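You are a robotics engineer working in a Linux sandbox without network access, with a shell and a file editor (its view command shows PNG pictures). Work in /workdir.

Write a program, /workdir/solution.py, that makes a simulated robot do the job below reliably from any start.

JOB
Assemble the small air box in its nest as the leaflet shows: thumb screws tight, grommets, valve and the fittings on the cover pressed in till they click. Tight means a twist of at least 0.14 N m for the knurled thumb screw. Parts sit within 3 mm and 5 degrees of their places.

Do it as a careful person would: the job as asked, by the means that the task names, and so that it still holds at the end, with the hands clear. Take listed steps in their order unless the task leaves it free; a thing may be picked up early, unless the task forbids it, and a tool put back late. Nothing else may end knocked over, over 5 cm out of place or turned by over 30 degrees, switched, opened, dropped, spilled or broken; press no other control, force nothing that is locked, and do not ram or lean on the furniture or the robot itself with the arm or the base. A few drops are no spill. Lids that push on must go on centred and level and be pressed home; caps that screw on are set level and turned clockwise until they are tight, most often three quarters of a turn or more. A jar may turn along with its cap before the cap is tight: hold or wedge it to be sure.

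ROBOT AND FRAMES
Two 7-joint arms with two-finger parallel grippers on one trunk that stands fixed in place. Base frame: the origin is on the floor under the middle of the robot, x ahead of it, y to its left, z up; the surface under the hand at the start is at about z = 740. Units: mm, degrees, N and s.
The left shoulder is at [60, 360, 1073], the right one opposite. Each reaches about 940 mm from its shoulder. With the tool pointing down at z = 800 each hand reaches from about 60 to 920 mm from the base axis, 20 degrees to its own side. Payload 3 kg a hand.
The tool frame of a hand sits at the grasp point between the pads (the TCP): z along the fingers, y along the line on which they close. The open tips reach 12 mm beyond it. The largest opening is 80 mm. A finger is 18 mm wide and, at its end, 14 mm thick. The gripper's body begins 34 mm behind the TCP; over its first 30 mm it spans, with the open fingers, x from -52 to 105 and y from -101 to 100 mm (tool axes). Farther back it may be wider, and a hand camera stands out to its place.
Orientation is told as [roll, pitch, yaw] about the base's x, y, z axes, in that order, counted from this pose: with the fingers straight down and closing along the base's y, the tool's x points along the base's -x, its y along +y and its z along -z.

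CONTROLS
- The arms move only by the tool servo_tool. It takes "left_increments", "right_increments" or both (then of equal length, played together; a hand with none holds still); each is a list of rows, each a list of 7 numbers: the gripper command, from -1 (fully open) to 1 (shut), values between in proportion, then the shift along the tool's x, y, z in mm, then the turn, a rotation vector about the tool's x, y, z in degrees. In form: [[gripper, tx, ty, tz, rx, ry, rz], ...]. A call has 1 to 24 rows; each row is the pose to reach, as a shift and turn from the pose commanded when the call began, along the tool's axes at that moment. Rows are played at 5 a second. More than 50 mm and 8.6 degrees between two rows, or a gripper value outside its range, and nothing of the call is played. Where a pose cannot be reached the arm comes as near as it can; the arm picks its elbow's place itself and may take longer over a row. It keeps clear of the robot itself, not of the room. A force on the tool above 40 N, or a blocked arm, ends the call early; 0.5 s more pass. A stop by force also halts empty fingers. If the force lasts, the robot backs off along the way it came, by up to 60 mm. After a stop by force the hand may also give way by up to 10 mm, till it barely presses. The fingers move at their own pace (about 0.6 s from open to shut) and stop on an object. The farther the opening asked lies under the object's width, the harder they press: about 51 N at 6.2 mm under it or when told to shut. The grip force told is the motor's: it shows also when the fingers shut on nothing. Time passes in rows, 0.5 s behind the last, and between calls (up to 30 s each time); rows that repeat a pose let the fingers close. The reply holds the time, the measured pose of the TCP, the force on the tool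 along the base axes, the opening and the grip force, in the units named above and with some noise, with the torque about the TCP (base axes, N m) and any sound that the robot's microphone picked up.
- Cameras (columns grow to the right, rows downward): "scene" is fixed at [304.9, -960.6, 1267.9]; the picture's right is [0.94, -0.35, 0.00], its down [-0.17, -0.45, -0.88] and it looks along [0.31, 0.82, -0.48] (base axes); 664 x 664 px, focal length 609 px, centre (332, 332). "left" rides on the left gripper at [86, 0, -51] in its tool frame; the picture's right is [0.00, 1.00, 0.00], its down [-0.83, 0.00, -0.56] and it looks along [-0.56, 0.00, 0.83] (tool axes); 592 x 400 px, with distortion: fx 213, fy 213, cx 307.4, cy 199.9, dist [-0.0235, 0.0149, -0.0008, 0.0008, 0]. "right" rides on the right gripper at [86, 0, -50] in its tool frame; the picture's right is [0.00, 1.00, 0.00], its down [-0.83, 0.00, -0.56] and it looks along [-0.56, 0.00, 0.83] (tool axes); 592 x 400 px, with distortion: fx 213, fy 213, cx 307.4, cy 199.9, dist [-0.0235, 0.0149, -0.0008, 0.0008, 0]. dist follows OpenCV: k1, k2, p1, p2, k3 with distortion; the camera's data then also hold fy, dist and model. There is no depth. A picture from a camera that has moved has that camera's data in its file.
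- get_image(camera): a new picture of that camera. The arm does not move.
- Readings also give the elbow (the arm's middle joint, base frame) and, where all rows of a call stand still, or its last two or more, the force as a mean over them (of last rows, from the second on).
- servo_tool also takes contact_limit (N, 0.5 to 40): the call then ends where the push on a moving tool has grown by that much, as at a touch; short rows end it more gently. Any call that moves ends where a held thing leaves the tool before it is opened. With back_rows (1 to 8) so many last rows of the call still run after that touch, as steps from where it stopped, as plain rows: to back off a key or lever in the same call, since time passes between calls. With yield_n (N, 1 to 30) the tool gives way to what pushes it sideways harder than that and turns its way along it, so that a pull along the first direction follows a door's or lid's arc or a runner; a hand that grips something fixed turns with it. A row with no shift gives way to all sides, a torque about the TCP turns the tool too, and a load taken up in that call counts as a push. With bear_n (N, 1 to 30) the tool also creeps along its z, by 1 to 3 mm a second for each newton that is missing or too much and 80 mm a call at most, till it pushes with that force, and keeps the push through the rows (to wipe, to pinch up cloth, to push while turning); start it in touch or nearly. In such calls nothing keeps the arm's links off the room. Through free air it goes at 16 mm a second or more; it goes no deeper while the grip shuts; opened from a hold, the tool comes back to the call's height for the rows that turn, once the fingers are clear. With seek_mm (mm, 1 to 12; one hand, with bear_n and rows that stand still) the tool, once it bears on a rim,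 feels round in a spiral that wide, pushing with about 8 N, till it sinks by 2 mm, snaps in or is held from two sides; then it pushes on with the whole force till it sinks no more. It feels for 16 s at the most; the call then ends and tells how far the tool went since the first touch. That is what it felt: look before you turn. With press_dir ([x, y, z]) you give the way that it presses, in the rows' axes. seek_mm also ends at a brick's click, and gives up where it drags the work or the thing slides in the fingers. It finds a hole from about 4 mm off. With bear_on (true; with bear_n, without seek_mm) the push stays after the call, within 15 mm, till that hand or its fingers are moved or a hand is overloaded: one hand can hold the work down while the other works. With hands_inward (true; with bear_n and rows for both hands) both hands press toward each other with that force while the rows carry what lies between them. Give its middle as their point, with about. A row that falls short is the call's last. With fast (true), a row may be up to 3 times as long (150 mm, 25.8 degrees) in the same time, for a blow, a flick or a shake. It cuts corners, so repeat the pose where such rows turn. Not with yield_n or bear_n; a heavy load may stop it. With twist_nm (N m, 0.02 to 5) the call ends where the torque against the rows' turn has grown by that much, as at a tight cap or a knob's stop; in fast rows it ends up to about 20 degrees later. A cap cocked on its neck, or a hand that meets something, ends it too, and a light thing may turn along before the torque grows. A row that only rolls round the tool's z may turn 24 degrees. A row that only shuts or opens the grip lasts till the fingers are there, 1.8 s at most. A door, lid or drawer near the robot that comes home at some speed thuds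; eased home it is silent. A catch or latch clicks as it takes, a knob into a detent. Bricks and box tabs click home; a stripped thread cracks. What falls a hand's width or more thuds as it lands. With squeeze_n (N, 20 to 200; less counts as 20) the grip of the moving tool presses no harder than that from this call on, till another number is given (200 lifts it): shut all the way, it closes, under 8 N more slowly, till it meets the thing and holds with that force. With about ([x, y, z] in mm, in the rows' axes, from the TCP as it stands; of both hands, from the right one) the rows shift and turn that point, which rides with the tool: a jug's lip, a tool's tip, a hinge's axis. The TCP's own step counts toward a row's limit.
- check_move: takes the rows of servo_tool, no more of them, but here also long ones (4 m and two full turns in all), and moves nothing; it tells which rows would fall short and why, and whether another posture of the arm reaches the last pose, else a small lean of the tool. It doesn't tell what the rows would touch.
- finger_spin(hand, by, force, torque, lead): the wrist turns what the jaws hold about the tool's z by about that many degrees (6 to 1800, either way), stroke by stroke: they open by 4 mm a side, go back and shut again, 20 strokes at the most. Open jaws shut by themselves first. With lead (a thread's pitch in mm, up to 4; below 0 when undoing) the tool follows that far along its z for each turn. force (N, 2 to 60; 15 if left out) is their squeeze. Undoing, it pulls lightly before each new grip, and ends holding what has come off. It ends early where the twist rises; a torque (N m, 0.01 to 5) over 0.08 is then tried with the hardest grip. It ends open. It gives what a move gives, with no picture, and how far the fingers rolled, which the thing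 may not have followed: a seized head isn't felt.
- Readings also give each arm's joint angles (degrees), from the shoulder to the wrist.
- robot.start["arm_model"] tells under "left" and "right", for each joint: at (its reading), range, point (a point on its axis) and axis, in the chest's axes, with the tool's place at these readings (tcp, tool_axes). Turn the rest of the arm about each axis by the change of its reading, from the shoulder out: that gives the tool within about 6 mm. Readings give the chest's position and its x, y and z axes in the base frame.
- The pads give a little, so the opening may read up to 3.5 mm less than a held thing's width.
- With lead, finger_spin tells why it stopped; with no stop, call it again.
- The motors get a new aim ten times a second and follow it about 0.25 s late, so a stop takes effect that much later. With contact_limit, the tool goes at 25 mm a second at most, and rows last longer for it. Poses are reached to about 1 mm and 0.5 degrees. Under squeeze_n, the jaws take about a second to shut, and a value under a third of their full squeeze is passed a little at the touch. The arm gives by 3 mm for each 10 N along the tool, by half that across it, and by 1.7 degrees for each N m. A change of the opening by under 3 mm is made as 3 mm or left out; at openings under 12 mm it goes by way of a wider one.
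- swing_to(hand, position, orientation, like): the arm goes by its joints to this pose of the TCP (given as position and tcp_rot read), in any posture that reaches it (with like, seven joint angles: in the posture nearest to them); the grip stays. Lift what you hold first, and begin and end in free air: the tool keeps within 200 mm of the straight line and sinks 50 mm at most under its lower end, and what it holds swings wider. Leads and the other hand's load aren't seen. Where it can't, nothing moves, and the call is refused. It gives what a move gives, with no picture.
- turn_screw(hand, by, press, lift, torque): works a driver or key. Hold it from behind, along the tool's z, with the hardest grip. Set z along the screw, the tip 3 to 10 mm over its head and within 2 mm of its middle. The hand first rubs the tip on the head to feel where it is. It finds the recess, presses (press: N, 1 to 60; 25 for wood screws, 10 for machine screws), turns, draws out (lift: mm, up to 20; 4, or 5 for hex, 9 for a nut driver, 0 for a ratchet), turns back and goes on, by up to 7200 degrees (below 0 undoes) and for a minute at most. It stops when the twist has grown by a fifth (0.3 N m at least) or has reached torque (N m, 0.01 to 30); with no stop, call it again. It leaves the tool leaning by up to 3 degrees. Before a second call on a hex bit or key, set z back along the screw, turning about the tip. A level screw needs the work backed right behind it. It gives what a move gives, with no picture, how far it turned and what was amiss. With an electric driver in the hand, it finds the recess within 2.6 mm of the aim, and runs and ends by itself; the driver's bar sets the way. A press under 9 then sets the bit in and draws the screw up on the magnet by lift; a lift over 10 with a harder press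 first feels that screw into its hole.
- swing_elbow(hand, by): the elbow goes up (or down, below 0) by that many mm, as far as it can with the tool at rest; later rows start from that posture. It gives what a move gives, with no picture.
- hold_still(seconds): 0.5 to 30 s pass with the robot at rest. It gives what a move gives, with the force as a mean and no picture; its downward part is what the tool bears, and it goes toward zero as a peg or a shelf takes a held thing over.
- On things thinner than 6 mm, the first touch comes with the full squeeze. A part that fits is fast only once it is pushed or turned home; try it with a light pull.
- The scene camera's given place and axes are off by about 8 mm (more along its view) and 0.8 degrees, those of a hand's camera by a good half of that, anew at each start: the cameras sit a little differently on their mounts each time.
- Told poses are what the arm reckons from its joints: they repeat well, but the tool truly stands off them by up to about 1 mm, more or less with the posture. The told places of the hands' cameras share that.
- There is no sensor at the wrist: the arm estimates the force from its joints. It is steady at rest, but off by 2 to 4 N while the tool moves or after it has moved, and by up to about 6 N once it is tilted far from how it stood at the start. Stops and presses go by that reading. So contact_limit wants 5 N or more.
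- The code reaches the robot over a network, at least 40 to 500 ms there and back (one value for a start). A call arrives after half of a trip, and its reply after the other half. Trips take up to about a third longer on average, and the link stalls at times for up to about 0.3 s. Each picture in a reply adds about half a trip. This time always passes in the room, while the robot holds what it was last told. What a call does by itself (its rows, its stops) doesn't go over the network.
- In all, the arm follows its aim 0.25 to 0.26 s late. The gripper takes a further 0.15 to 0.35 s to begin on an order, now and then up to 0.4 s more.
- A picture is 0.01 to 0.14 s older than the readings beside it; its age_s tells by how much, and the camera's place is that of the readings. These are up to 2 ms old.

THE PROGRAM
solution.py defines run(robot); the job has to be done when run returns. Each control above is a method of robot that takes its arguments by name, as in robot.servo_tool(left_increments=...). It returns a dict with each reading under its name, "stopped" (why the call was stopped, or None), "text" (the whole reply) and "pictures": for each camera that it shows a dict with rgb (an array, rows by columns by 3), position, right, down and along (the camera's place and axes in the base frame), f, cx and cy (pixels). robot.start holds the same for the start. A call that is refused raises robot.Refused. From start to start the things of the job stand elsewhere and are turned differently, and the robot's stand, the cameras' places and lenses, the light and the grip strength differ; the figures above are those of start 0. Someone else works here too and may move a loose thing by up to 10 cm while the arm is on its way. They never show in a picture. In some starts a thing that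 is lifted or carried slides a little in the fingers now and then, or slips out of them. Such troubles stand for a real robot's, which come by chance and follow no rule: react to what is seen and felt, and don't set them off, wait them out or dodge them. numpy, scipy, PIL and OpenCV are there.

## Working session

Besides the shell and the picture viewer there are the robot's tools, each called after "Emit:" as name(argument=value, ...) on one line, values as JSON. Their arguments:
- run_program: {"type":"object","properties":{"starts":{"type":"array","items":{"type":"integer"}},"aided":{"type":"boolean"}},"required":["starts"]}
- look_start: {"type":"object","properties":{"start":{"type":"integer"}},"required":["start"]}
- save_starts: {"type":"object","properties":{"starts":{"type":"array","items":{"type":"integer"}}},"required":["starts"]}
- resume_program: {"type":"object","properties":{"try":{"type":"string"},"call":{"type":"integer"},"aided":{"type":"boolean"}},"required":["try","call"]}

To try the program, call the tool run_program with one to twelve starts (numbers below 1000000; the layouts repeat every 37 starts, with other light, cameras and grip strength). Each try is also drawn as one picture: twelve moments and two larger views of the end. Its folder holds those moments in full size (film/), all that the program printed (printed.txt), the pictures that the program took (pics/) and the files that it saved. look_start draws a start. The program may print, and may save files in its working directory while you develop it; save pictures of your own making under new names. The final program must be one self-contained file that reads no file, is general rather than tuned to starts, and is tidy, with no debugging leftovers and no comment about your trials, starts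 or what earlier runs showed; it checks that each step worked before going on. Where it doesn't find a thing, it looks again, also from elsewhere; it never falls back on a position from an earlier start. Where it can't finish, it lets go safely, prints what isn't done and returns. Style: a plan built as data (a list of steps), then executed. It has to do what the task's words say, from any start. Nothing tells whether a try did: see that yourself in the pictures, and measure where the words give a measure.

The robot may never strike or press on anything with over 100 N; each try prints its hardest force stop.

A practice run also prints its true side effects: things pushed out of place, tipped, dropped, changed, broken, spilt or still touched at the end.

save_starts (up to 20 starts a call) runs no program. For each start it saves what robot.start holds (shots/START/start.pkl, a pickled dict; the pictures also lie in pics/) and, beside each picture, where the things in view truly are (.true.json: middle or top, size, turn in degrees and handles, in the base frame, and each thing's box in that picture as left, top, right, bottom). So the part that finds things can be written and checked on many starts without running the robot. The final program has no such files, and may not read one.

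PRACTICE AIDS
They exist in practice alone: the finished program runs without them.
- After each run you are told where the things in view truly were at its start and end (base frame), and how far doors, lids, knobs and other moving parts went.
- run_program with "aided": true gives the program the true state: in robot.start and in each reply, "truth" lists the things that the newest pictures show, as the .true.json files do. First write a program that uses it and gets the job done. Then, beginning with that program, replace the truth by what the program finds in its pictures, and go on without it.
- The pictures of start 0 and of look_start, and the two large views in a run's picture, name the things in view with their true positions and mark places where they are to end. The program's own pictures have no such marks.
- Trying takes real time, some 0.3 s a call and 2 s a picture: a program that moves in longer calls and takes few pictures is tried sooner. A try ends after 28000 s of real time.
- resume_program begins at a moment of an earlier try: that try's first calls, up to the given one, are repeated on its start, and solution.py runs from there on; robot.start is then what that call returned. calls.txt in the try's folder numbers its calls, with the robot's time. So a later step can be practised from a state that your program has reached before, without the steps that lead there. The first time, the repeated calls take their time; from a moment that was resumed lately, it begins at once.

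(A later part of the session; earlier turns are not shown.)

```bash
cd /workdir && cat src/10_geom* src/20_shape* src/25_parts*
```

```text
import copy
import functools
import itertools
from collections import Counter
from dataclasses import dataclass
from types import SimpleNamespace

import cv2
import numpy as np
from scipy import ndimage, sparse
from scipy.spatial.transform import Rotation

cv2.setNumThreads(1)

# ------------------------------------------------------------------ geometry

X, Y, Z = np.eye(3)
DOWN = np.diag([-1.0, 1.0, -1.0])       # the tool's axes at roll = pitch = yaw = 0
TABLE = 740.0


def unit(v):
    return v / np.maximum(np.linalg.norm(v, axis=-1, keepdims=True), 1e-9)


def turn(axis, degrees):
    return Rotation.from_rotvec(np.multiply.outer(np.radians(degrees), axis)).as_matrix()


def rotvec(R):
    return Rotation.from_matrix(R).as_rotvec(degrees=True)


def angle(a, b):
    return np.degrees(np.arccos(np.clip(np.sum(unit(a) * unit(b), -1), -1, 1)))


def swing(a, b):
    """The least rotation that takes direction a to direction b."""
    axis = np.cross(a, b)
    if np.linalg.norm(axis) < 1e-6:
        axis = np.cross(a, X if abs(a[0]) < 0.9 else Y)
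    return turn(unit(axis), angle(a, b))


def frame(p=(0, 0, 0), R=np.eye(3)):
    T = np.zeros(np.broadcast_shapes(np.shape(p)[:-1], np.shape(R)[:-2]) + (4, 4))
    T[..., :3, :3], T[..., :3, 3], T[..., 3, 3] = R, p, 1
    return T


def flat(x, y, z, yaw=0.0):
    return frame((x, y, z), turn(Z, yaw))


def inverse(T):
    R = np.swapaxes(T[..., :3, :3], -1, -2)
    return frame(-(R @ T[..., :3, 3:])[..., 0], R)


def place(T, points):
    return np.asarray(points, float) @ T[:3, :3].T + T[:3, 3]


def shifted(T, by):
    return frame(T[..., :3, 3] + by, T[..., :3, :3])


def raised(T, by):
    return shifted(T, by * Z)


def twisted(T, R, about):
    """T turned by R about a point."""
    return frame(about + R @ (T[:3, 3] - about), R @ T[:3, :3])


def heading(T):
    return np.degrees(np.arctan2(T[1, 0], T[0, 0]))


def tilt(T):
    return angle(T[..., :3, 2], Z)


def gap(A, B):
    """Distance and angle between two frames."""
    return np.linalg.norm(A[:3, 3] - B[:3, 3]), np.linalg.norm(rotvec(A[:3, :3].T @ B[:3, :3]))


# -------------------------------------------------------------------- shapes

class Piece:
    """A convex body between two polygons. It hides and blocks if solid, and shows edges if drawn."""

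    def __init__(self, low, high, at=(0, 0), T=np.eye(4), solid=True, drawn=True, hole=False, colour=None):
        self.low, self.high = place(T, low + (*at, 0)), place(T, high + (*at, 0))
        self.solid, self.drawn, self.hole, self.colour = solid and not hole, drawn, hole, colour
        self.up = T[:3, 2]
        self.sides = unit(np.cross(np.roll(self.low, -1, 0) - self.low, self.high - self.low))
        self.normals = np.vstack([self.sides, self.up, -self.up])
        self.offsets = np.sum(self.normals * np.vstack([self.low, self.high[0], self.low[0]]), 1)

    def depth(self, points):
        return np.min(self.offsets - points @ self.normals.T, axis=1)

    def wire(self):
        """The corners, and points along the long edges."""
        edges = self.edges(30)
        return np.vstack([self.low, self.high, edges[edges[:, -1] > 20, :3]])

    def edges(self, step):
        """Rows of point, tangent, the two faces' normals and the length that each stands for."""
        up = np.broadcast_to(self.up, self.low.shape)
        sets = [(self.high, np.roll(self.high, -1, 0), up, up if self.hole else self.sides)]
        if not self.hole:
            sets += [(self.low, np.roll(self.low, -1, 0), -up, self.sides),
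                     (self.low, self.high, np.roll(self.sides, 1, 0), self.sides)]
        a, b, n1, n2 = map(np.vstack, zip(*sets))
        length = np.linalg.norm(b - a, axis=1)
        count = np.maximum(1, (length / step + 0.43).astype(int))
        i = np.repeat(np.arange(len(a)), count)
        t = np.concatenate([(np.arange(n) + 0.5) / n for n in count])[:, None]
        return np.c_[a[i] + (b - a)[i] * t, unit(b - a)[i], n1[i], n2[i], (length / count)[i]]

    def surface(self, step):
        """Rows of point and normal, spread over the faces."""
        def spread(a, b, count):
            return a + (b - a) * np.linspace(0, 1, count)[:, None, None]

        def count(a, b):
            return int(np.linalg.norm(a - b, axis=-1).max() / step) + 2

        rows = []
        for i, normal in enumerate(self.sides):
            a, b = np.array([self.low[i], self.high[i]]), np.array([self.low[i - len(self.low) + 1],
                                                                     self.high[i - len(self.low) + 1]])
            rims = spread(a, b, count(a, b))[:-1]
            rows.append((spread(rims[:, 0], rims[:, 1], count(*a)), normal))
        rims = np.vstack([wall[[0, -1]].transpose(1, 0, 2) for wall, _ in rows])
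        for rim, normal in ((rims[:, 0], -self.up), (rims[:, 1], self.up)):
            rows.append((spread(rim, rim.mean(0), count(rim, rim.mean(0))), normal))
        rows = np.vstack([np.c_[p.reshape(-1, 3), np.tile(n, (p.size // 3, 1))] for p, n in rows])
        cells = np.c_[np.round(rows[:, :3] / (0.8 * step)), np.round(rows[:, 3:] @ self.up)]
        return rows[np.sort(np.unique(cells, axis=0, return_index=True)[1])]


def rod(z0, z1, d0, d1=None, sides=24, **options):
    """A cylinder or cone, by its heights and diameters."""
    a = (np.arange(sides) + 0.5) * 2 * np.pi / sides
    ring = np.c_[np.cos(a), np.sin(a), 0 * a] / (1 + np.cos(np.pi / sides))
    return Piece(ring * d0 + z0 * Z, ring * (d1 or d0) + z1 * Z, **options)


def slab(z0, z1, lx, ly, corner=0.0, taper=0.0, **options):
    """A block, by its heights and sides; its corners may be round and its top smaller."""
    def outline(less, z):
        points = []
        for k, sign in enumerate(((1, 1), (-1, 1), (-1, -1), (1, -1))):
            for a in np.radians(90 * k + np.linspace(0, 90, 5 if corner else 1)):
                middle = np.multiply(sign, (lx / 2 - corner - less, ly / 2 - corner - less))
                points.append((middle[0] + corner * np.cos(a), middle[1] + corner * np.sin(a), z))
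        return np.array(points)
    return Piece(outline(0, z0), outline(taper, z1), **options)


def bore(z, d, deep=30, **options):
    return rod(z - deep, z, d, hole=True, **options)


def window(z, lx, ly, corner=0.0, deep=1, **options):
    return slab(z - deep, z, lx, ly, corner, hole=True, **options)


def lathe(*steps):
    """Rods stacked along z; each step is (height of its top, diameter[, top diameter])."""
    return [rod(z0, *step) for z0, step in zip([0] + [s[0] for s in steps], steps)]


ALONG_X = frame(R=turn(Y, 90))          # lays a piece's z along x; its "at" is then (-z, y)


class Shape:
    """A rigid thing: samples of its edges and its surface, and the planes that bound it."""

    def __init__(self, pieces, step=2.0):
        self.solids, self.holes = [p for p in pieces if p.solid], [p for p in pieces if p.hole]
        self.normals = np.vstack([p.normals for p in self.solids])
        self.offsets = np.concatenate([p.offsets for p in self.solids])
        self.firsts = np.cumsum([0] + [len(p.offsets) for p in self.solids[:-1]])
        drawn = [(p, p.edges(step)) for p in pieces if p.drawn]
        rows = np.vstack([e for _, e in drawn])
        holes = np.concatenate([[p.hole] * len(e) for p, e in drawn])
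        keep = self.depth(rows[:, :3] + 0.2 * unit(rows[:, 6:9] + rows[:, 9:12])) < 0
        for a, b in ((6, 9), (9, 6)):       # where pieces join flush there is no edge
            keep &= holes | (self.depth(rows[:, :3] + 0.4 * rows[:, a:a + 3] - 0.1 * rows[:, b:b + 3]) < 0) \
                | (np.sum(rows[:, 6:9] * rows[:, 9:12], 1) > 0.8)
        self.points, self.tangents, self.face1, self.face2, self.lengths = np.split(rows[keep], [3, 6, 9, 12], 1)
        self.lengths = self.lengths[:, 0]
        self.sharp = holes[keep] | (np.sum(self.face1 * self.face2, 1) < 0.8)
        faces = [(p, p.surface(max(step, 2.5))) for p in self.solids]
        rows = np.vstack([s for _, s in faces])
        outer = self.depth(rows[:, :3] + 0.3 * rows[:, 3:]) < 0
        self.skin, self.skin_normals = rows[outer, :3], rows[outer, 3:]
        self.skin_colours = np.array([p.colour or "" for p, s in faces for _ in s])[outer]
        self.middle = (self.skin.min(0) + self.skin.max(0)) / 2
        self.radius = np.linalg.norm(self.skin - self.middle, axis=1).max()

    def depth(self, points):
        """How far points lie inside the shape (below 0: outside)."""
        return np.max([p.depth(points) for p in self.solids], axis=0)

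    def blocks(self, points, deeper):
        """Which points lie that deep in the shape, and not in one of its holes."""
        inside = self.depth(points) > deeper
        for hole in self.holes:
            inside[inside] = hole.depth(points[inside]) < -deeper
        return inside

    def hides(self, points, eye, slack=0.3):
        """Which points the shape hides from the eye (both in the shape's frame)."""
        if not len(points):
            return np.zeros(0, bool)
        normals, room = self.normals.astype("f4"), (self.offsets - slack - self.normals @ eye).astype("f4")
        closing = (points - eye).astype("f4") @ normals.T
        t = room / np.where(np.abs(closing) < 1e-6, np.float32(1e-6), closing)
        enter = np.maximum.reduceat(np.where(closing <= -1e-6, t, np.float32(0)), self.firsts, axis=1)
        leave = np.minimum.reduceat(np.where(closing > -1e-6, t, np.float32(1)), self.firsts, axis=1)
        return np.any(enter < leave, axis=1)

    def outline(self, eye):
        """The edge samples that the eye sees, and which of them are on the silhouette."""
        sight = eye - self.points
        front1, front2 = np.sum(self.face1 * sight, 1) > 0, np.sum(self.face2 * sight, 1) > 0
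        i = np.flatnonzero((front1 != front2) | (self.sharp & front1))
        i = i[~self.hides(self.points[i], eye)]
        return i, (front1 != front2)[i]


# --------------------------------------------------------------------- parts
# A part's z points up once it is fitted, and its origin is the middle of its underside.

SIGNS = (1, -1)
LUGS = [(70 * a, 77.1 * b) for a in SIGNS for b in SIGNS]
EARS = [(-118, -34), (118, -34), (118, 34)]
VALVE_BOSS, BUNG_BOSS, ELBOW_BOSS, SENSOR_BOSS, TUBE = (-55.9, -22.1), (-47.3, 27.6), (-57.6, -23.3), (-12.1, -18.1), (46, 0)


def walls(z0, z1, lx, ly, thick):
    """Four unseen walls inside a rectangle."""
    return [slab(z0, z1, lx - 6, thick, at=(0, s * (ly - thick) / 2), drawn=False) for s in SIGNS] \
        + [slab(z0, z1, thick, ly - 6, at=(s * (lx - thick) / 2, 0), drawn=False) for s in SIGNS]


def housing():
    pieces = [slab(0, 7.7, 282, 150.2, 7, colour="steel"), slab(7.7, 9.5, 178, 118, drawn=False),
              slab(59, 62, 195.7, 135.7, 11.8, solid=False), window(62, 174.5, 114.5, 7),
              rod(9.5, 19.3, 19.3, at=VALVE_BOSS), bore(19.3, 10.9, at=VALVE_BOSS),
              rod(-121, -88, 34, T=ALONG_X, at=(-33, 24)), *walls(9.5, 59, 180, 120, 3), *walls(59, 62, 195.7, 135.7, 10.6)]
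    for at in LUGS:
        pieces += [rod(45, 62.2, 17.5, at=at, sides=16), bore(62.2, 4.4, at=at, sides=16)]
    for x, y in EARS:
        pieces += [rod(21, 24.8, 29.8, at=(x, y)), bore(24.8, 15.5, at=(x, y)),
                   slab(21, 24.8, 28, 25, at=(np.sign(x) * 104, y), drawn=False),
                   slab(24.8, 36, 13, 25, at=(np.sign(x) * 96.5, y), drawn=False)]
    for x, s in itertools.product((-74, -21.2, -14.8, 30, 74), SIGNS):
        pieces.append(slab(9.5, 33.3, 2.7, 7, at=(x, s * 53.8)))
    return pieces


def cover():
    pieces = [slab(0, 7, 195.6, 135.6, 11.7), slab(7, 22.7, 180, 120, 11, taper=5), rod(22.7, 57.6, 44, at=TUBE),
              bore(57.6, 41.2, at=TUBE), slab(22.7, 31.7, 18.3, 24.1, 2, at=SENSOR_BOSS),
              window(31.7, 9.4, 13.5, deep=14, at=SENSOR_BOSS)]
    for at in LUGS:
        pieces += [rod(0, 10, 17.2, at=at, sides=16), bore(10, 6.1, at=at, sides=16)]
    for at in (BUNG_BOSS, ELBOW_BOSS):
        pieces += [rod(22.7, 31.5, 19, 16, at=at, sides=16), bore(31.5, 11.6, at=at, sides=16)]
    return pieces


def grid():
    pieces = [slab(0, 8.6, 171.1, 111.1, 6.7, solid=False), window(8.6, 164.1, 104.1, 3), slab(0, 9, 164, 10.7),
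              *walls(0, 8.6, 171.1, 111.1, 3.5)]
    for s in SIGNS:
        pieces += [slab(0, 8, 2.5, 104, at=(s * 27.9, 0)), slab(0, 6, 1.8, 104, at=(s * 57.6, 0))]
        pieces += [slab(0, 6, 54, 1.8, at=(s * 55, t * 27.8)) for t in SIGNS]
    return pieces


def trays():
    """The two trays that are screwed down behind the nest, in the housing's frame."""
    pieces = [slab(0, 19.3, 289.7, 95.9, 6, at=(0, 165.3)), slab(0, 12.3, 249.8, 95.7, 6, at=(290, 165.2)),
              window(12.3, 114.3, 3.6, deep=12, at=(231.8, 137.1)), window(12.3, 9.6, 13.6, deep=12, at=(198.2, 183.1)),
              bore(12.3, 13, at=(254, 185), sides=16)]
    for y, row in ((142.3, (15, 15, 15, 8.7, 8.7, 8.7)), (188.3, (11, 6.1, 6.1, 6.1, 6.1, 12.9))):
        pieces += [bore(19.3, d, at=(48 * k - 120, y), sides=16) for k, d in enumerate(row)]
    return pieces


def scenery():
    """The leaflet on its stand, the two cartons and the back wall, in the housing's frame."""
    def strip(y0, y1, z):
        return np.array([(211, y1, z), (-211, y1, z), (-211, y0, z), (211, y0, z)])

    return [Piece(strip(234, 437, 0), strip(385, 390, 263)), slab(0, 500, 1500, 20, at=(0, 447)),
            slab(0, 119, 142, 180, T=flat(610.3, 321.5, 0, 93.7), colour="card"),
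            slab(0, 85, 130, 200, T=flat(-601.2, 330.8, 0, 83), colour="card")]


SHAPES = {
    "housing": Shape(housing(), 3),
    "trays": Shape(trays(), 4),
    "scenery": Shape(scenery(), 25),
    "cover": Shape(cover(), 3),
    "grid": Shape(grid(), 3),
    "filter": Shape([slab(0, 19.9, 167.2, 106.2, 4, colour="paper"), slab(19.9, 22.7, 185.8, 125.7, 7.8, solid=False),
                     window(22.7, 161.8, 103.8, 3), *walls(19.9, 22.7, 185.8, 125.7, 11.5),
                     slab(19.9, 22.7, 162, 8, drawn=False), slab(22.7, 36, 50.9, 10.5)], 3),
    "baffle": Shape([slab(0, 21.4, 2.5, 111.5), slab(13.6, 22, 11.5, 39.2)]),
    "grommet": Shape(lathe((10.1, 13), (18, 21.6)) + [bore(18, 9.1)]),
    "bush": Shape(lathe((17.1, 7.2), (25, 13.4)) + [bore(25, 5.4)]),
    "valve": Shape(lathe((8, 9.2), (18, 15.5)) + [bore(18, 8.5)]),
    "screw": Shape(lathe((16.2, 4.9), (32.6, 11), (43, 21.3))),
    "bung": Shape(lathe((8, 10.5), (10, 19), (21, 15.7))),
    "straightener": Shape(lathe((13.5, 39.2), (26, 11.9))),
    "cap": Shape(lathe((1.5, 55.1), (12, 51.1), (26.2, 41.3))),
    "elbow": Shape(lathe((8, 10.8), (10, 18.7), (27.5, 15.7), (30.5, 15.7, 10.7))
                   + [rod(0, 25.8, 10.6, T=ALONG_X, at=(-21.9, 0))]),
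    "sensor": Shape([slab(0, 11.1, 12.6, 8.6), slab(11.1, 24.1, 26, 18.1), slab(14.5, 23.1, 14.1, 14.1, at=(20, 0), colour="blue")]),
}
```

```bash
cd /workdir && cat src/28_hand* src/30_view* src/40_arm*
```

```text
# ------------------------------------------------------- the hand and its room

CAMERA = np.array([86.2, 0, -50.4])     # in the tool frame
TIP = 12.0                              # how far the fingers reach beyond the TCP


def finger_boxes(opening):
    """The fingers as boxes (low corner, high corner) in the tool frame."""
    return np.array([((-x, y0, z0), (x, y1, z1))
                     for x, inner, outer, z0, z1 in ((9, 0, 14, -6, TIP), (10, 4, 20, -16, -6), (10.5, 8, 27, -34, -16))
                     for y0, y1 in ((opening / 2 + inner, opening / 2 + outer), (-opening / 2 - outer, -opening / 2 - inner))])


def box_points(box, step):
    points = np.stack(np.meshgrid(*(np.linspace(a, b, int(np.ceil((b - a) / step)) + 1) for a, b in zip(*box))), -1)
    return points[np.any((points == box[0]) | (points == box[1]), -1)]


@functools.cache
def finger_points(opening):
    return np.vstack([box_points(box, 3.0 if box[1, 2] == TIP else 5.0) for box in finger_boxes(opening)])


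BODY = np.vstack([box_points(box, step) for box, step in (        # the gripper's body, the camera and the wrist
    (((-16, -92, -41), (16, 92, -34)), 11), (((-21, -101, -100), (21, 101, -49)), 14),
    (((-52, -15, -68), (-30, 15, -44)), 12), (((70, -15, -58), (86, 15, -44)), 12), (((86, -15, -78), (99, 15, -53)), 12),
    (((32, -8, -100), (74, 8, -72)), 14), (((-44, -88, -165), (44, 88, -118)), 32), (((-52, -52, -270), (52, 52, -185)), 35))])


class Relief:
    """The height of the highest thing over each square millimetre of the bench."""

    def __init__(self, things=(), corner=(100, -900), heights=None):
        self.corner = np.array(corner)
        self.heights = np.full((1100, 1900), TABLE, "f4") if heights is None else heights
        self._grown = {0: self.heights}
        for thing in things:
            for piece in thing.shape.solids:
                self.add(piece, thing.pose)

    def near(self, point, things=(), reach=330):
        """The part of the relief around a point, with more things in it."""
        low = np.maximum(np.round(point[:2] - self.corner).astype(int) - reach, 0)
        return Relief(things, self.corner + low, self.heights[low[0]:, low[1]:][:2 * reach, :2 * reach].copy())

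    def add(self, piece, pose):
        corners = place(pose, np.vstack([piece.low, piece.high]))[:, :2] - self.corner
        (i0, j0), (i1, j1) = np.clip([corners.min(0), corners.max(0) + 2], 0, self.heights.shape).astype(int)
        normals = piece.normals @ pose[:3, :3].T
        x, y = np.ogrid[i0:i1, j0:j1]
        top, bottom = np.full((i1 - i0, j1 - j0), np.inf), -np.inf
        for (a, b, c), offset in zip(normals, piece.offsets + normals @ pose[:3, 3]):
            z = (offset - a * (x + self.corner[0]) - b * (y + self.corner[1])) / (c if abs(c) > 1e-6 else 1e-6)
            top, bottom = (np.minimum(top, z), bottom) if c >= -1e-6 else (top, np.maximum(bottom, z))
        self.heights[i0:i1, j0:j1] = np.maximum(self.heights[i0:i1, j0:j1], np.where(top >= bottom, top, TABLE))

    def grown(self, within):
        """The greatest heights within so many mm."""
        if within not in self._grown:
            self._grown[within] = cv2.dilate(self.heights, np.ones((2 * within + 1,) * 2, "u1"))
        return self._grown[within]

    def at(self, points, within=0):
        i, j = ((points[..., k] - self.corner[k] + 0.5).astype("i4").clip(0, self.heights.shape[k] - 1) for k in (0, 1))
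        return self.grown(within)[i, j]

    def spare(self, poses, points, within):
        """For each pose, how far the points that ride on it stay above the relief."""
        spare, points = np.zeros(len(poses)), np.c_[points, np.ones(len(points))].T.astype("f4")
        poses = shifted(poses, -np.r_[self.corner, 0]).astype("f4")
        for first in range(0, len(poses), 100):
            x, y, z = (poses[first:first + 100, k] @ points for k in range(3))
            below = cv2.remap(self.grown(within), y, x, cv2.INTER_NEAREST, borderMode=cv2.BORDER_REPLICATE)
            spare[first:first + 100] = np.min(z - below, 1)
        return spare

    def crowding(self, poses, points, grades):
        """For each pose, the price of the first grade (mm beside, mm below, price) that the points keep."""
        prices, i = np.full(len(poses), np.inf), np.arange(len(poses))
        i = i[self.spare(poses, points[::11], grades[-1][0]) > grades[-1][1]]
        for beside, below, price in reversed(grades):
            i = i[self.spare(poses[i], points, beside) > below]
            prices[i] = price
        return prices


BODY_GRADES = ((12, 6, 0), (8, 3.5, 0.4), (4, 1.5, 1.5))
FINGER_GRADES = ((4, 1.4, 0), (2, 0.9, 0.5), (1, 0.7, 1.5), (0, 0.3, 4))

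# ------------------------------------------------------------------ pictures

def sample(image, uv, how=cv2.INTER_LINEAR):
    """The image's values at pixel positions (0 outside it)."""
    at = np.asarray(uv, "f4").reshape(-1, 2)
    padded = np.pad(at, ((0, -len(at) % 256 or 256), (0, 0))).reshape(-1, 256, 2)
    values = cv2.remap(image, padded, None, how).reshape(-1, *image.shape[2:])
    return values[:len(at)].reshape(uv.shape[:-1] + image.shape[2:])


class Rig:
    """The corrections to an arm's told places: of its camera on the tool, and of the tool in the room."""

    def __init__(self):
        self.mount, self.offset = np.eye(4), np.zeros(3)


class View:
    """A picture from a hand's camera, with the told pose of the tool."""

    def __init__(self, picture, rig, tool, opening):
        self.rgb, self.rig, self.tool, self.opening = picture["rgb"], rig, tool, opening
        u, _, vt = np.linalg.svd(np.array([picture[k] for k in ("right", "down", "along")], float).T)
        self.camera = frame(CAMERA, tool[:3, :3].T @ u @ vt)
        self.f = np.array([picture["f"], picture.get("fy", picture["f"])], float)
        self.centre = np.array([picture["cx"], picture["cy"]], float)
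        self.dist = np.array(picture.get("dist", [0] * 5), float)
        self._edges = self._free = self._colours = None

    @property
    def pose(self):
        pose = self.tool @ self.camera @ self.rig.mount
        pose[:3, 3] += self.rig.offset
        return pose

    @property
    def eye(self):
        return self.pose[:3, 3]

    def from_tool(self):
        """The same view in the frame of the camera's hand."""
        view = copy.copy(self)
        view.tool = frame(-self.rig.offset)
        return view

    def project(self, points):
        pose = self.pose
        q = (points - pose[:3, 3]) @ pose[:3, :3]
        z = np.maximum(q[..., 2], 1e-3)
        x, y = np.clip(q[..., 0] / z, -2.5, 2.5), np.clip(q[..., 1] / z, -2.5, 2.5)
        k1, k2, p1, p2, k3 = self.dist
        r2 = x * x + y * y
        radial = 1 + r2 * (k1 + r2 * (k2 + r2 * k3))
        return np.stack([x * radial + 2 * p1 * x * y + p2 * (r2 + 2 * x * x),
                         y * radial + p1 * (r2 + 2 * y * y) + 2 * p2 * x * y], -1) * self.f + self.centre

    @property
    def free(self):
        """Where the picture is not covered by the camera's own hand."""
        if self._free is None:
            covered = np.ones(self.rgb.shape[:2], "u1")
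            covered[1:352, 1:-1] = 0
            for box in finger_boxes(self.opening):
                corners = self.from_tool().project(np.array(list(itertools.product(*box.T))))
                cv2.fillConvexPoly(covered, cv2.convexHull(np.round(corners).astype("i4")), 1)
            self._free = 1 - cv2.dilate(covered, np.ones((5, 5), "u1"))
        return self._free

    def shows(self, points):
        return sample(self.free, self.project(points), cv2.INTER_NEAREST) > 0

    def edges(self, uv=None):
        """The relative contrast at pixels, as a vector at twice the gradient's angle."""
        if self._edges is None:
            image = cv2.GaussianBlur(self.rgb.astype("f4"), (0, 0), 0.6)
            gx, gy = (cv2.Scharr(image, -1, *d, scale=1 / 32) for d in ((1, 0), (0, 1)))
            doubled = np.dstack([(gx * gx - gy * gy).mean(2), (2 * gx * gy).mean(2)])
            level = cv2.blur(image.mean(2), (5, 5)) + 60
            doubled /= (np.sqrt(np.hypot(doubled[..., 0], doubled[..., 1]) + 1e-6) * level)[..., None]
            self._edges = (doubled * 1e4).astype("i2")
        return (self._edges if uv is None else sample(self._edges, uv)) * np.float32(1e-4)

    def colours(self, uv=None):
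        """The colours at pixels, relative to the bare table in the same light."""
        if self._colours is None:
            image = cv2.GaussianBlur(self.rgb.astype("f4"), (0, 0), 0.7)
            grey = image[:260:4, ::4].reshape(-1, 3)
            grey = grey[grey.min(1) >= min(0.72, np.percentile(grey.min(1) / (grey.max(1) + 1), 90)) * grey.max(1)]
            image /= np.median(grey[grey.sum(1) >= np.percentile(grey.sum(1), 60)], 0) + 1
            light = cv2.morphologyEx(cv2.blur(image.max(2), (5, 5)), cv2.MORPH_CLOSE, np.ones((51, 51), "u1"))
            self._colours = (160 * image / cv2.blur(light, (15, 15)).clip(0.65, 1.2)[..., None]).clip(0, 255).astype("u1")
        return (self._colours if uv is None else sample(self._colours, uv)) / np.float32(160)


FAINT = 0.02        # the relative contrast at which an edge counts half


@dataclass(eq=False)
class Thing:
    kind: str
    shape: Shape
    pose: np.ndarray
    score: float = 0.0

    @property
    def middle(self):
        return place(self.pose, self.shape.middle)

    @property
    def skin(self):
        return place(self.pose, self.shape.skin)

    def at(self, pose):
        return Thing(self.kind, self.shape, pose, self.score)

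    def hides(self, points, eye):
        back = inverse(self.pose)
        sight, middle = unit(points - eye), self.middle - eye
        near = np.flatnonzero((np.linalg.norm(np.cross(sight, middle), axis=1) < self.shape.radius)
                              & (np.linalg.norm(points - eye, axis=1) > np.linalg.norm(middle) - self.shape.radius))
        hidden = np.zeros(len(points), bool)
        hidden[near] = self.shape.hides(place(back, points[near]), place(back, eye))
        return hidden


def seen_edges(thing, view, others=()):
    """The thing's edge samples that a view should show, and the weight of each."""
    i, silhouette = thing.shape.outline(place(inverse(thing.pose), view.eye))
    points = place(thing.pose, thing.shape.points[i])
    keep = view.shows(points)
    for other in others:
        keep[keep] = ~other.hides(points[keep], view.eye)
    return i[keep], (thing.shape.lengths[i] * np.where(silhouette, 1.0, 0.6))[keep]


def edge_pixels(thing, view, i):
    """Edge samples as points, pixels, normals in the picture and pixels per mm along those normals."""
    points = place(thing.pose, thing.shape.points[i])
    uv = view.project(points)
    slopes = np.stack([view.project(points + 0.1 * axis) - uv for axis in (X, Y, Z)], -1) * 10
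    along = unit(np.einsum("nij,nj->ni", slopes, thing.shape.tangents[i] @ thing.pose[:3, :3].T))
    normals = np.c_[-along[:, 1], along[:, 0]]
    return points, uv, normals, np.einsum("ni,nij->nj", normals, slopes)


def doubled(normals):
    return np.stack([normals[..., 0] ** 2 - normals[..., 1] ** 2, 2 * normals[..., 0] * normals[..., 1]], -1)


def match_edges(thing, view, i, reach):
    """Looks for each edge sample across its line: its point, pixels per mm, offset in pixels and strength."""
    points, uv, normals, slopes = edge_pixels(thing, view, i)
    steps = np.arange(-np.ceil(reach) - 1, np.ceil(reach) + 2)
    contrast = np.sum(view.edges(uv[:, None] + normals[:, None] * steps[:, None])
                      * doubled(normals)[:, None], -1).clip(0)
    before, here, after = contrast[:, :-2], contrast[:, 1:-1], contrast[:, 2:]
    strength = np.where((here >= before) & (here > after), here ** 2 / (here ** 2 + FAINT ** 2), 0)
    offsets = steps[1:-1] + 0.5 * (after - before) / np.maximum(2 * here - before - after, 1e-6)
    best = np.argmax(strength * (0.3 + here) / (1 + (offsets / (0.6 * reach)) ** 2), axis=1)
    rows = np.arange(len(i))
    return points, slopes, offsets[rows, best].clip(-reach - 1, reach + 1), strength[rows, best]


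def robust_solve(J, offsets, weights, scale, prior, wish=0.0):
    """Least squares with outliers weighed down; prior is each unknown's stiffness toward its wish."""
    x = np.zeros(J.shape[1])
    for _ in range(3):
        w = weights / (1 + ((offsets - J @ x) / scale) ** 2) ** 2
        x = np.linalg.solve(J.T @ (J * w[:, None]) + np.diag(prior), J.T @ (w * offsets) + prior * wish)
    return x


def motion_rows(points, slopes, about):
    """Pixels per mm of shift and per degree of turn about a point."""
    return np.c_[slopes, np.radians(np.cross(points - about, slopes))]


def nudged(T, x, about):
    return shifted(twisted(T, turn(unit(x[3:]), np.linalg.norm(x[3:])), about), x[:3])


ANY_WAY = np.array([1, 1, 1, 0.1, 0.1, 0.1]) * 0.3      # stiffness against shifts and turns in a fit
LEVEL = np.array([0.3, 0.3, 0.3, 1e9, 1e9, 0.03])
RESTING = np.array([0.3, 0.3, 1e9, 1e9, 1e9, 0.03])
SLIDING = np.array([1, 1, 1e9, 1e9, 1e9, 1])
IN_JAWS = np.array([6, 3, 1.5, 1, 0.15, 1])             # in the tool frame


def fit(thing, views, others=(), reaches=(6, 4, 3, 2, 1.5), stiff=ANY_WAY, anchor=None):
    """The thing moved onto the edges in the views, and drawn toward the anchor's pose if there is one.
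    Its score is the share of its edges that are there."""
    thing = thing.at(thing.pose)
    others = [o for o in others if o is not thing]
    seen = looked_from = None
    for reach in reaches:
        if seen is None or gap(looked_from, thing.pose)[0] > 3 or gap(looked_from, thing.pose)[1] > 4:
            seen, looked_from = [(v, *seen_edges(thing, v, others)) for v in views], thing.pose
            seen = [s for s in seen if len(s[1]) > 5]
        if not seen:
            thing.score = 0.0
            return thing
        points, slopes, offsets, strength = map(np.concatenate,
                                                zip(*(match_edges(thing, v, i, reach) for v, i, _ in seen)))
        weights = np.concatenate([w for _, _, w in seen])
        J = motion_rows(points, slopes, thing.middle)
        wish = np.r_[anchor.middle - thing.middle, rotvec(anchor.pose[:3, :3] @ thing.pose[:3, :3].T)] if anchor else 0.0
        x = robust_solve(J, offsets, weights * strength, max(0.7 * reach, 1.0), stiff, wish)
        thing.pose = nudged(thing.pose, x, thing.middle)
    thing.score = np.sum(weights * strength * np.exp(-0.5 * ((offsets - J @ x) / 0.8) ** 2)) / (weights.sum() + 15)
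    return thing


def pad_edges():
    """Edges of the dark pads on the open fingers, in the tool frame."""
    lines = np.array([((9, 41.5, 9.4), (9, 47, 9.4)), ((9, 49.1, -4), (9, 49.1, 7)),
                      ((-9, 41.5, -5.2), (-9, 46.5, -5.2)), ((6, 48.2, -5.6), (-7, 48.2, -5.6))])
    a, b = np.concatenate([lines, lines * (1, -1, 1)]).transpose(1, 0, 2)
    points = a + (b - a) * np.linspace(0, 1, 5)[:, None, None]
    return Thing("pads", SimpleNamespace(points=points.reshape(-1, 3), tangents=np.tile(unit(b - a), (5, 1))), np.eye(4))


def calibrate(things, views, reaches=(18, 15, 12, 10, 8, 6, 5, 5, 4, 3, 2, 2, 1.5)):
    """Fits things that rest on the table as one, together with the rigs of the views, which also show the pads."""
    rigs, about, pads = list(dict.fromkeys(v.rig for v in views)), things[0].middle, pad_edges()
    prior = np.concatenate([RESTING] + [[0.5] * 3 + [20.0] * 3 + [100.0] * 3] * len(rigs))
    seen = [(t, v, *seen_edges(t, v, [o for o in things if o is not t])) for t in things for v in views]
    seen, on_pads = [s for s in seen if len(s[2]) > 20], []
    for rig in rigs:
        view = next(v for v in views if v.rig is rig).from_tool()
        view.rgb, view._edges = sum(v.rgb / np.float32(sum(w.rig is rig for w in views)) for v in views if v.rig is rig), None
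        on_pads.append((pads, view, np.arange(len(pads.shape.points)), 100))
    for reach in reaches:
        rows = []
        for thing, view, i, weights in seen + on_pads * (reach < 6):
            if thing is pads:
                view.tool = frame(-view.rig.offset)
            points, slopes, offsets, strength = match_edges(thing, view, i, reach)
            J, k = np.zeros((len(i), len(prior))), 6 + 9 * rigs.index(view.rig)
            J[:, k:k + 6] = -motion_rows(place(inverse(view.pose), points), slopes @ view.pose[:3, :3], 0)
            if thing is not pads:
                J[:, :6], J[:, k + 6:k + 9] = motion_rows(points, slopes, about), -slopes
            rows.append((J, offsets, weights * strength))
        wish = np.concatenate([np.zeros(6)] + [np.r_[np.zeros(6), -rig.offset] for rig in rigs])
        x = robust_solve(*map(np.concatenate, zip(*rows)), max(0.7 * reach, 1.0), prior, wish)
        for thing in things:
            thing.pose = nudged(thing.pose, x[:6], about)
        for rig, step in zip(rigs, x[6:].reshape(-1, 9)):
            rig.mount, rig.offset = rig.mount @ nudged(np.eye(4), step[:6], np.zeros(3)), rig.offset + step[6:]
    for view in views:
        view._free = None

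# ---------------------------------------------------------------------- arms

class Chain:
    """An arm with its elbow up. A posture is the forearm's bearing and dip and the three angles of the wrist."""

    def __init__(self, start, side):
        model = start["arm_model"][side]
        points, axes, tcp = (np.array(model[key]) for key in ("point", "axis", "tcp"))
        self.shoulder = start["chest position"] + points[1] @ start["chest axes"]
        self.upper, self.fore = np.linalg.norm(points[3] - points[[1, 4]], axis=1)
        self.crank = np.degrees(np.arcsin(np.linalg.norm(np.cross(unit(points[4] - points[3]), axes[4]))))
        self.length, self.offset = abs((tcp - points[5]) @ axes[6]), np.linalg.norm(np.cross(tcp - points[5], axes[6]))
        self.rolls = np.sort(np.sign(axes[6] @ model["tool_axes"][2]) * np.array(model["range"][6]))

    def solve(self, poses):
        """The postures for tool poses, and about how many degrees each is from a limit (below 0: out of reach)."""
        along = poses[:, :3, 2]
        hub = poses[:, :3, 3] - self.length * along - self.shoulder
        out = unit(hub * (1, 1, 0))
        for _ in range(10):
            wrist = hub - self.offset * out
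            span, bearing = np.linalg.norm(wrist, axis=1), np.arctan2(wrist[:, 1], wrist[:, 0])
            corner = np.arccos(np.clip((span ** 2 + self.fore ** 2 - self.upper ** 2) / (2 * span * self.fore), -1, 1))
            dip = corner - np.arcsin(wrist[:, 2] / span) + np.radians(self.crank)
            forearm = np.c_[np.cos(dip) * np.cos(bearing), np.cos(dip) * np.sin(bearing), -np.sin(dip)]
            out = forearm + out * (self.offset * np.cos(dip) / np.hypot(wrist[:, 0], wrist[:, 1]))[:, None]
            out = unit(out - along * np.sum(out * along, 1, keepdims=True))
        bearing, dip, hinge = np.degrees(bearing), np.degrees(dip), np.cross(out, along)[:, None]
        before, after = (hinge @ turn(Z, bearing) @ turn(Y, 90 + dip))[:, 0], (hinge @ poses[:, :3, :3])[:, 0]
        twist, bend, roll = np.degrees([np.arctan2(-before[:, 0], before[:, 1]),
                                        np.arctan2(np.sum(forearm * out, 1), np.sum(forearm * along, 1)),
                                        np.arctan2(after[:, 0], after[:, 1])])
        roll = (roll - self.rolls.mean() + 180) % 360 + self.rolls.mean() - 180
        room = np.min([roll - self.rolls[0] - 3, self.rolls[1] - 3 - roll, 130 - abs(twist), bend - abs(twist) / 9, 160 - bend,
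                       (self.upper + self.fore - 2 - span) / 2, (span - 220) / 2,
                       (np.sign(self.shoulder[1]) * poses[:, 1, 3] + 300) / 4,
                       90 - 30 * np.linalg.norm(hub - self.offset * out - wrist, axis=1)], axis=0)
        return np.c_[bearing, dip, twist, bend, roll], room

    def sweep(self, A, B):
        """Poses from A (left out) to B along the straight way, with the wrist's joints turning evenly."""
        a, b = self.solve(np.array([A, B]))[0]
        for count in itertools.count(int(gap(A, B)[0] / 45) + 1):
            t = np.linspace(0, 1, count + 1)[:, None]
            bearing, dip, twist, bend, roll = (a + (b - a) * t).T
            R = turn(Z, bearing) @ turn(Y, 90 + dip) @ turn(Z, twist) @ turn(Y, bend) @ turn(Z, roll)
            if np.linalg.norm(rotvec(R[1:] @ np.swapaxes(R[:-1], 1, 2)), axis=1).max() < 8 and abs(b - a).max() < 10 * count:
                return list(frame(A[:3, 3] + (B[:3, 3] - A[:3, 3]) * t, R)[1:])


def between(A, B, mm=45.0, degrees=8.0):
    """Poses from A (left out) to B along the straight way."""
    distance, turned = gap(A, B)
    t = np.linspace(0, 1, int(np.ceil(max(distance / mm, turned / degrees, 1))) + 1)[1:, None]
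    way = Rotation.from_rotvec(rotvec(A[:3, :3].T @ B[:3, :3]) * t, degrees=True).as_matrix()
    return list(frame(A[:3, 3] + (B[:3, 3] - A[:3, 3]) * t, A[:3, :3] @ way))


class Setback(Exception):
    """Something did not go as planned."""


class Arm:
    """An arm and its hand. What the hand holds is a thing whose pose is in the tool frame."""

    def __init__(self, robot, side):
        self.robot, self.side, self.chain = robot, side, Chain(robot.start, side)
        self.rig, self.held, self.width, self.clicks = Rig(), None, 0.0, 0
        self.home = frame((360, np.sign(self.chain.shoulder[1]) * 470, 1010), DOWN)
        self.read(robot.start)
        self.asked = self.opening

    @property
    def pose(self):
        return shifted(self.told, self.rig.offset)

    def read(self, reply):
        rpy = Rotation.from_euler("xyz", reply[self.side + "_tcp_rot"], degrees=True)
        self.told = frame(reply[self.side + "_position"], rpy.as_matrix() @ DOWN)
        self.opening, self.grip_force, self.torque = (reply[self.side + key] for key in ("_gripper_width", "_finger_force", "_ft_torque"))
        self.trouble = reply.get("stopped") or next((key for key in reply if "out of reach" in key), "")
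        self.clicks += any(word in str(reply.get("heard")) for word in ("snap", "click"))
        self.reply = reply

    def rows(self, poses):
        steps = inverse(self.pose) @ np.array(poses)
        rows = np.c_[np.full(len(steps), 1 - self.asked / 40), steps[:, :3, 3], rotvec(steps[:, :3, :3])]
        return {self.side + "_increments": rows.tolist()}

    def play(self, poses, opening=None, **options):
        """Runs through the poses. False if the arm was stopped or fell short."""
        self.asked = self.asked if opening is None else float(np.clip(opening, 0, 80))
        for first in range(0, len(poses), 24):
            self.read(self.robot.servo_tool(**self.rows(poses[first:first + 24]), **options))
            if self.trouble:
                return False
        return True

    def follow(self, poses, opening=None):
        """Runs through poses in free air and comes to rest at the last."""
        if not self.play(poses + poses[-1:], opening):
            raise Setback(f"the {self.side} arm stopped: {self.trouble}")

    def move(self, pose, opening=None, speed=150.0):
        self.follow(between(self.pose, pose, speed / 5), opening)

    def settle(self, pose):
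        """Goes to a pose close by and takes out what the move leaves over."""
        for _ in range(3):
            if gap(self.pose, pose)[0] > 0.3:
                self.move(pose)

    def feel(self, pose):
        """Goes slowly to a pose below, or till the hand touches something. Tells by how much it stays too high."""
        self.play(between(self.pose, pose, 2.2) + [pose], contact_limit=6)
        return self.pose[2, 3] - pose[2, 3]

    def bear(self, force, rows=6, **options):
        """Pushes straight down with a force."""
        self.play([self.pose] * rows, bear_n=force, press_dir=(-self.pose[2, :3]).tolist(), **options)

    def jaws(self, opening, **options):
        self.play([self.pose], opening, **options)

    def look(self):
        picture = self.robot.get_image(camera=self.side)["pictures"][self.side]
        return View(picture, self.rig, self.told, self.opening)
```

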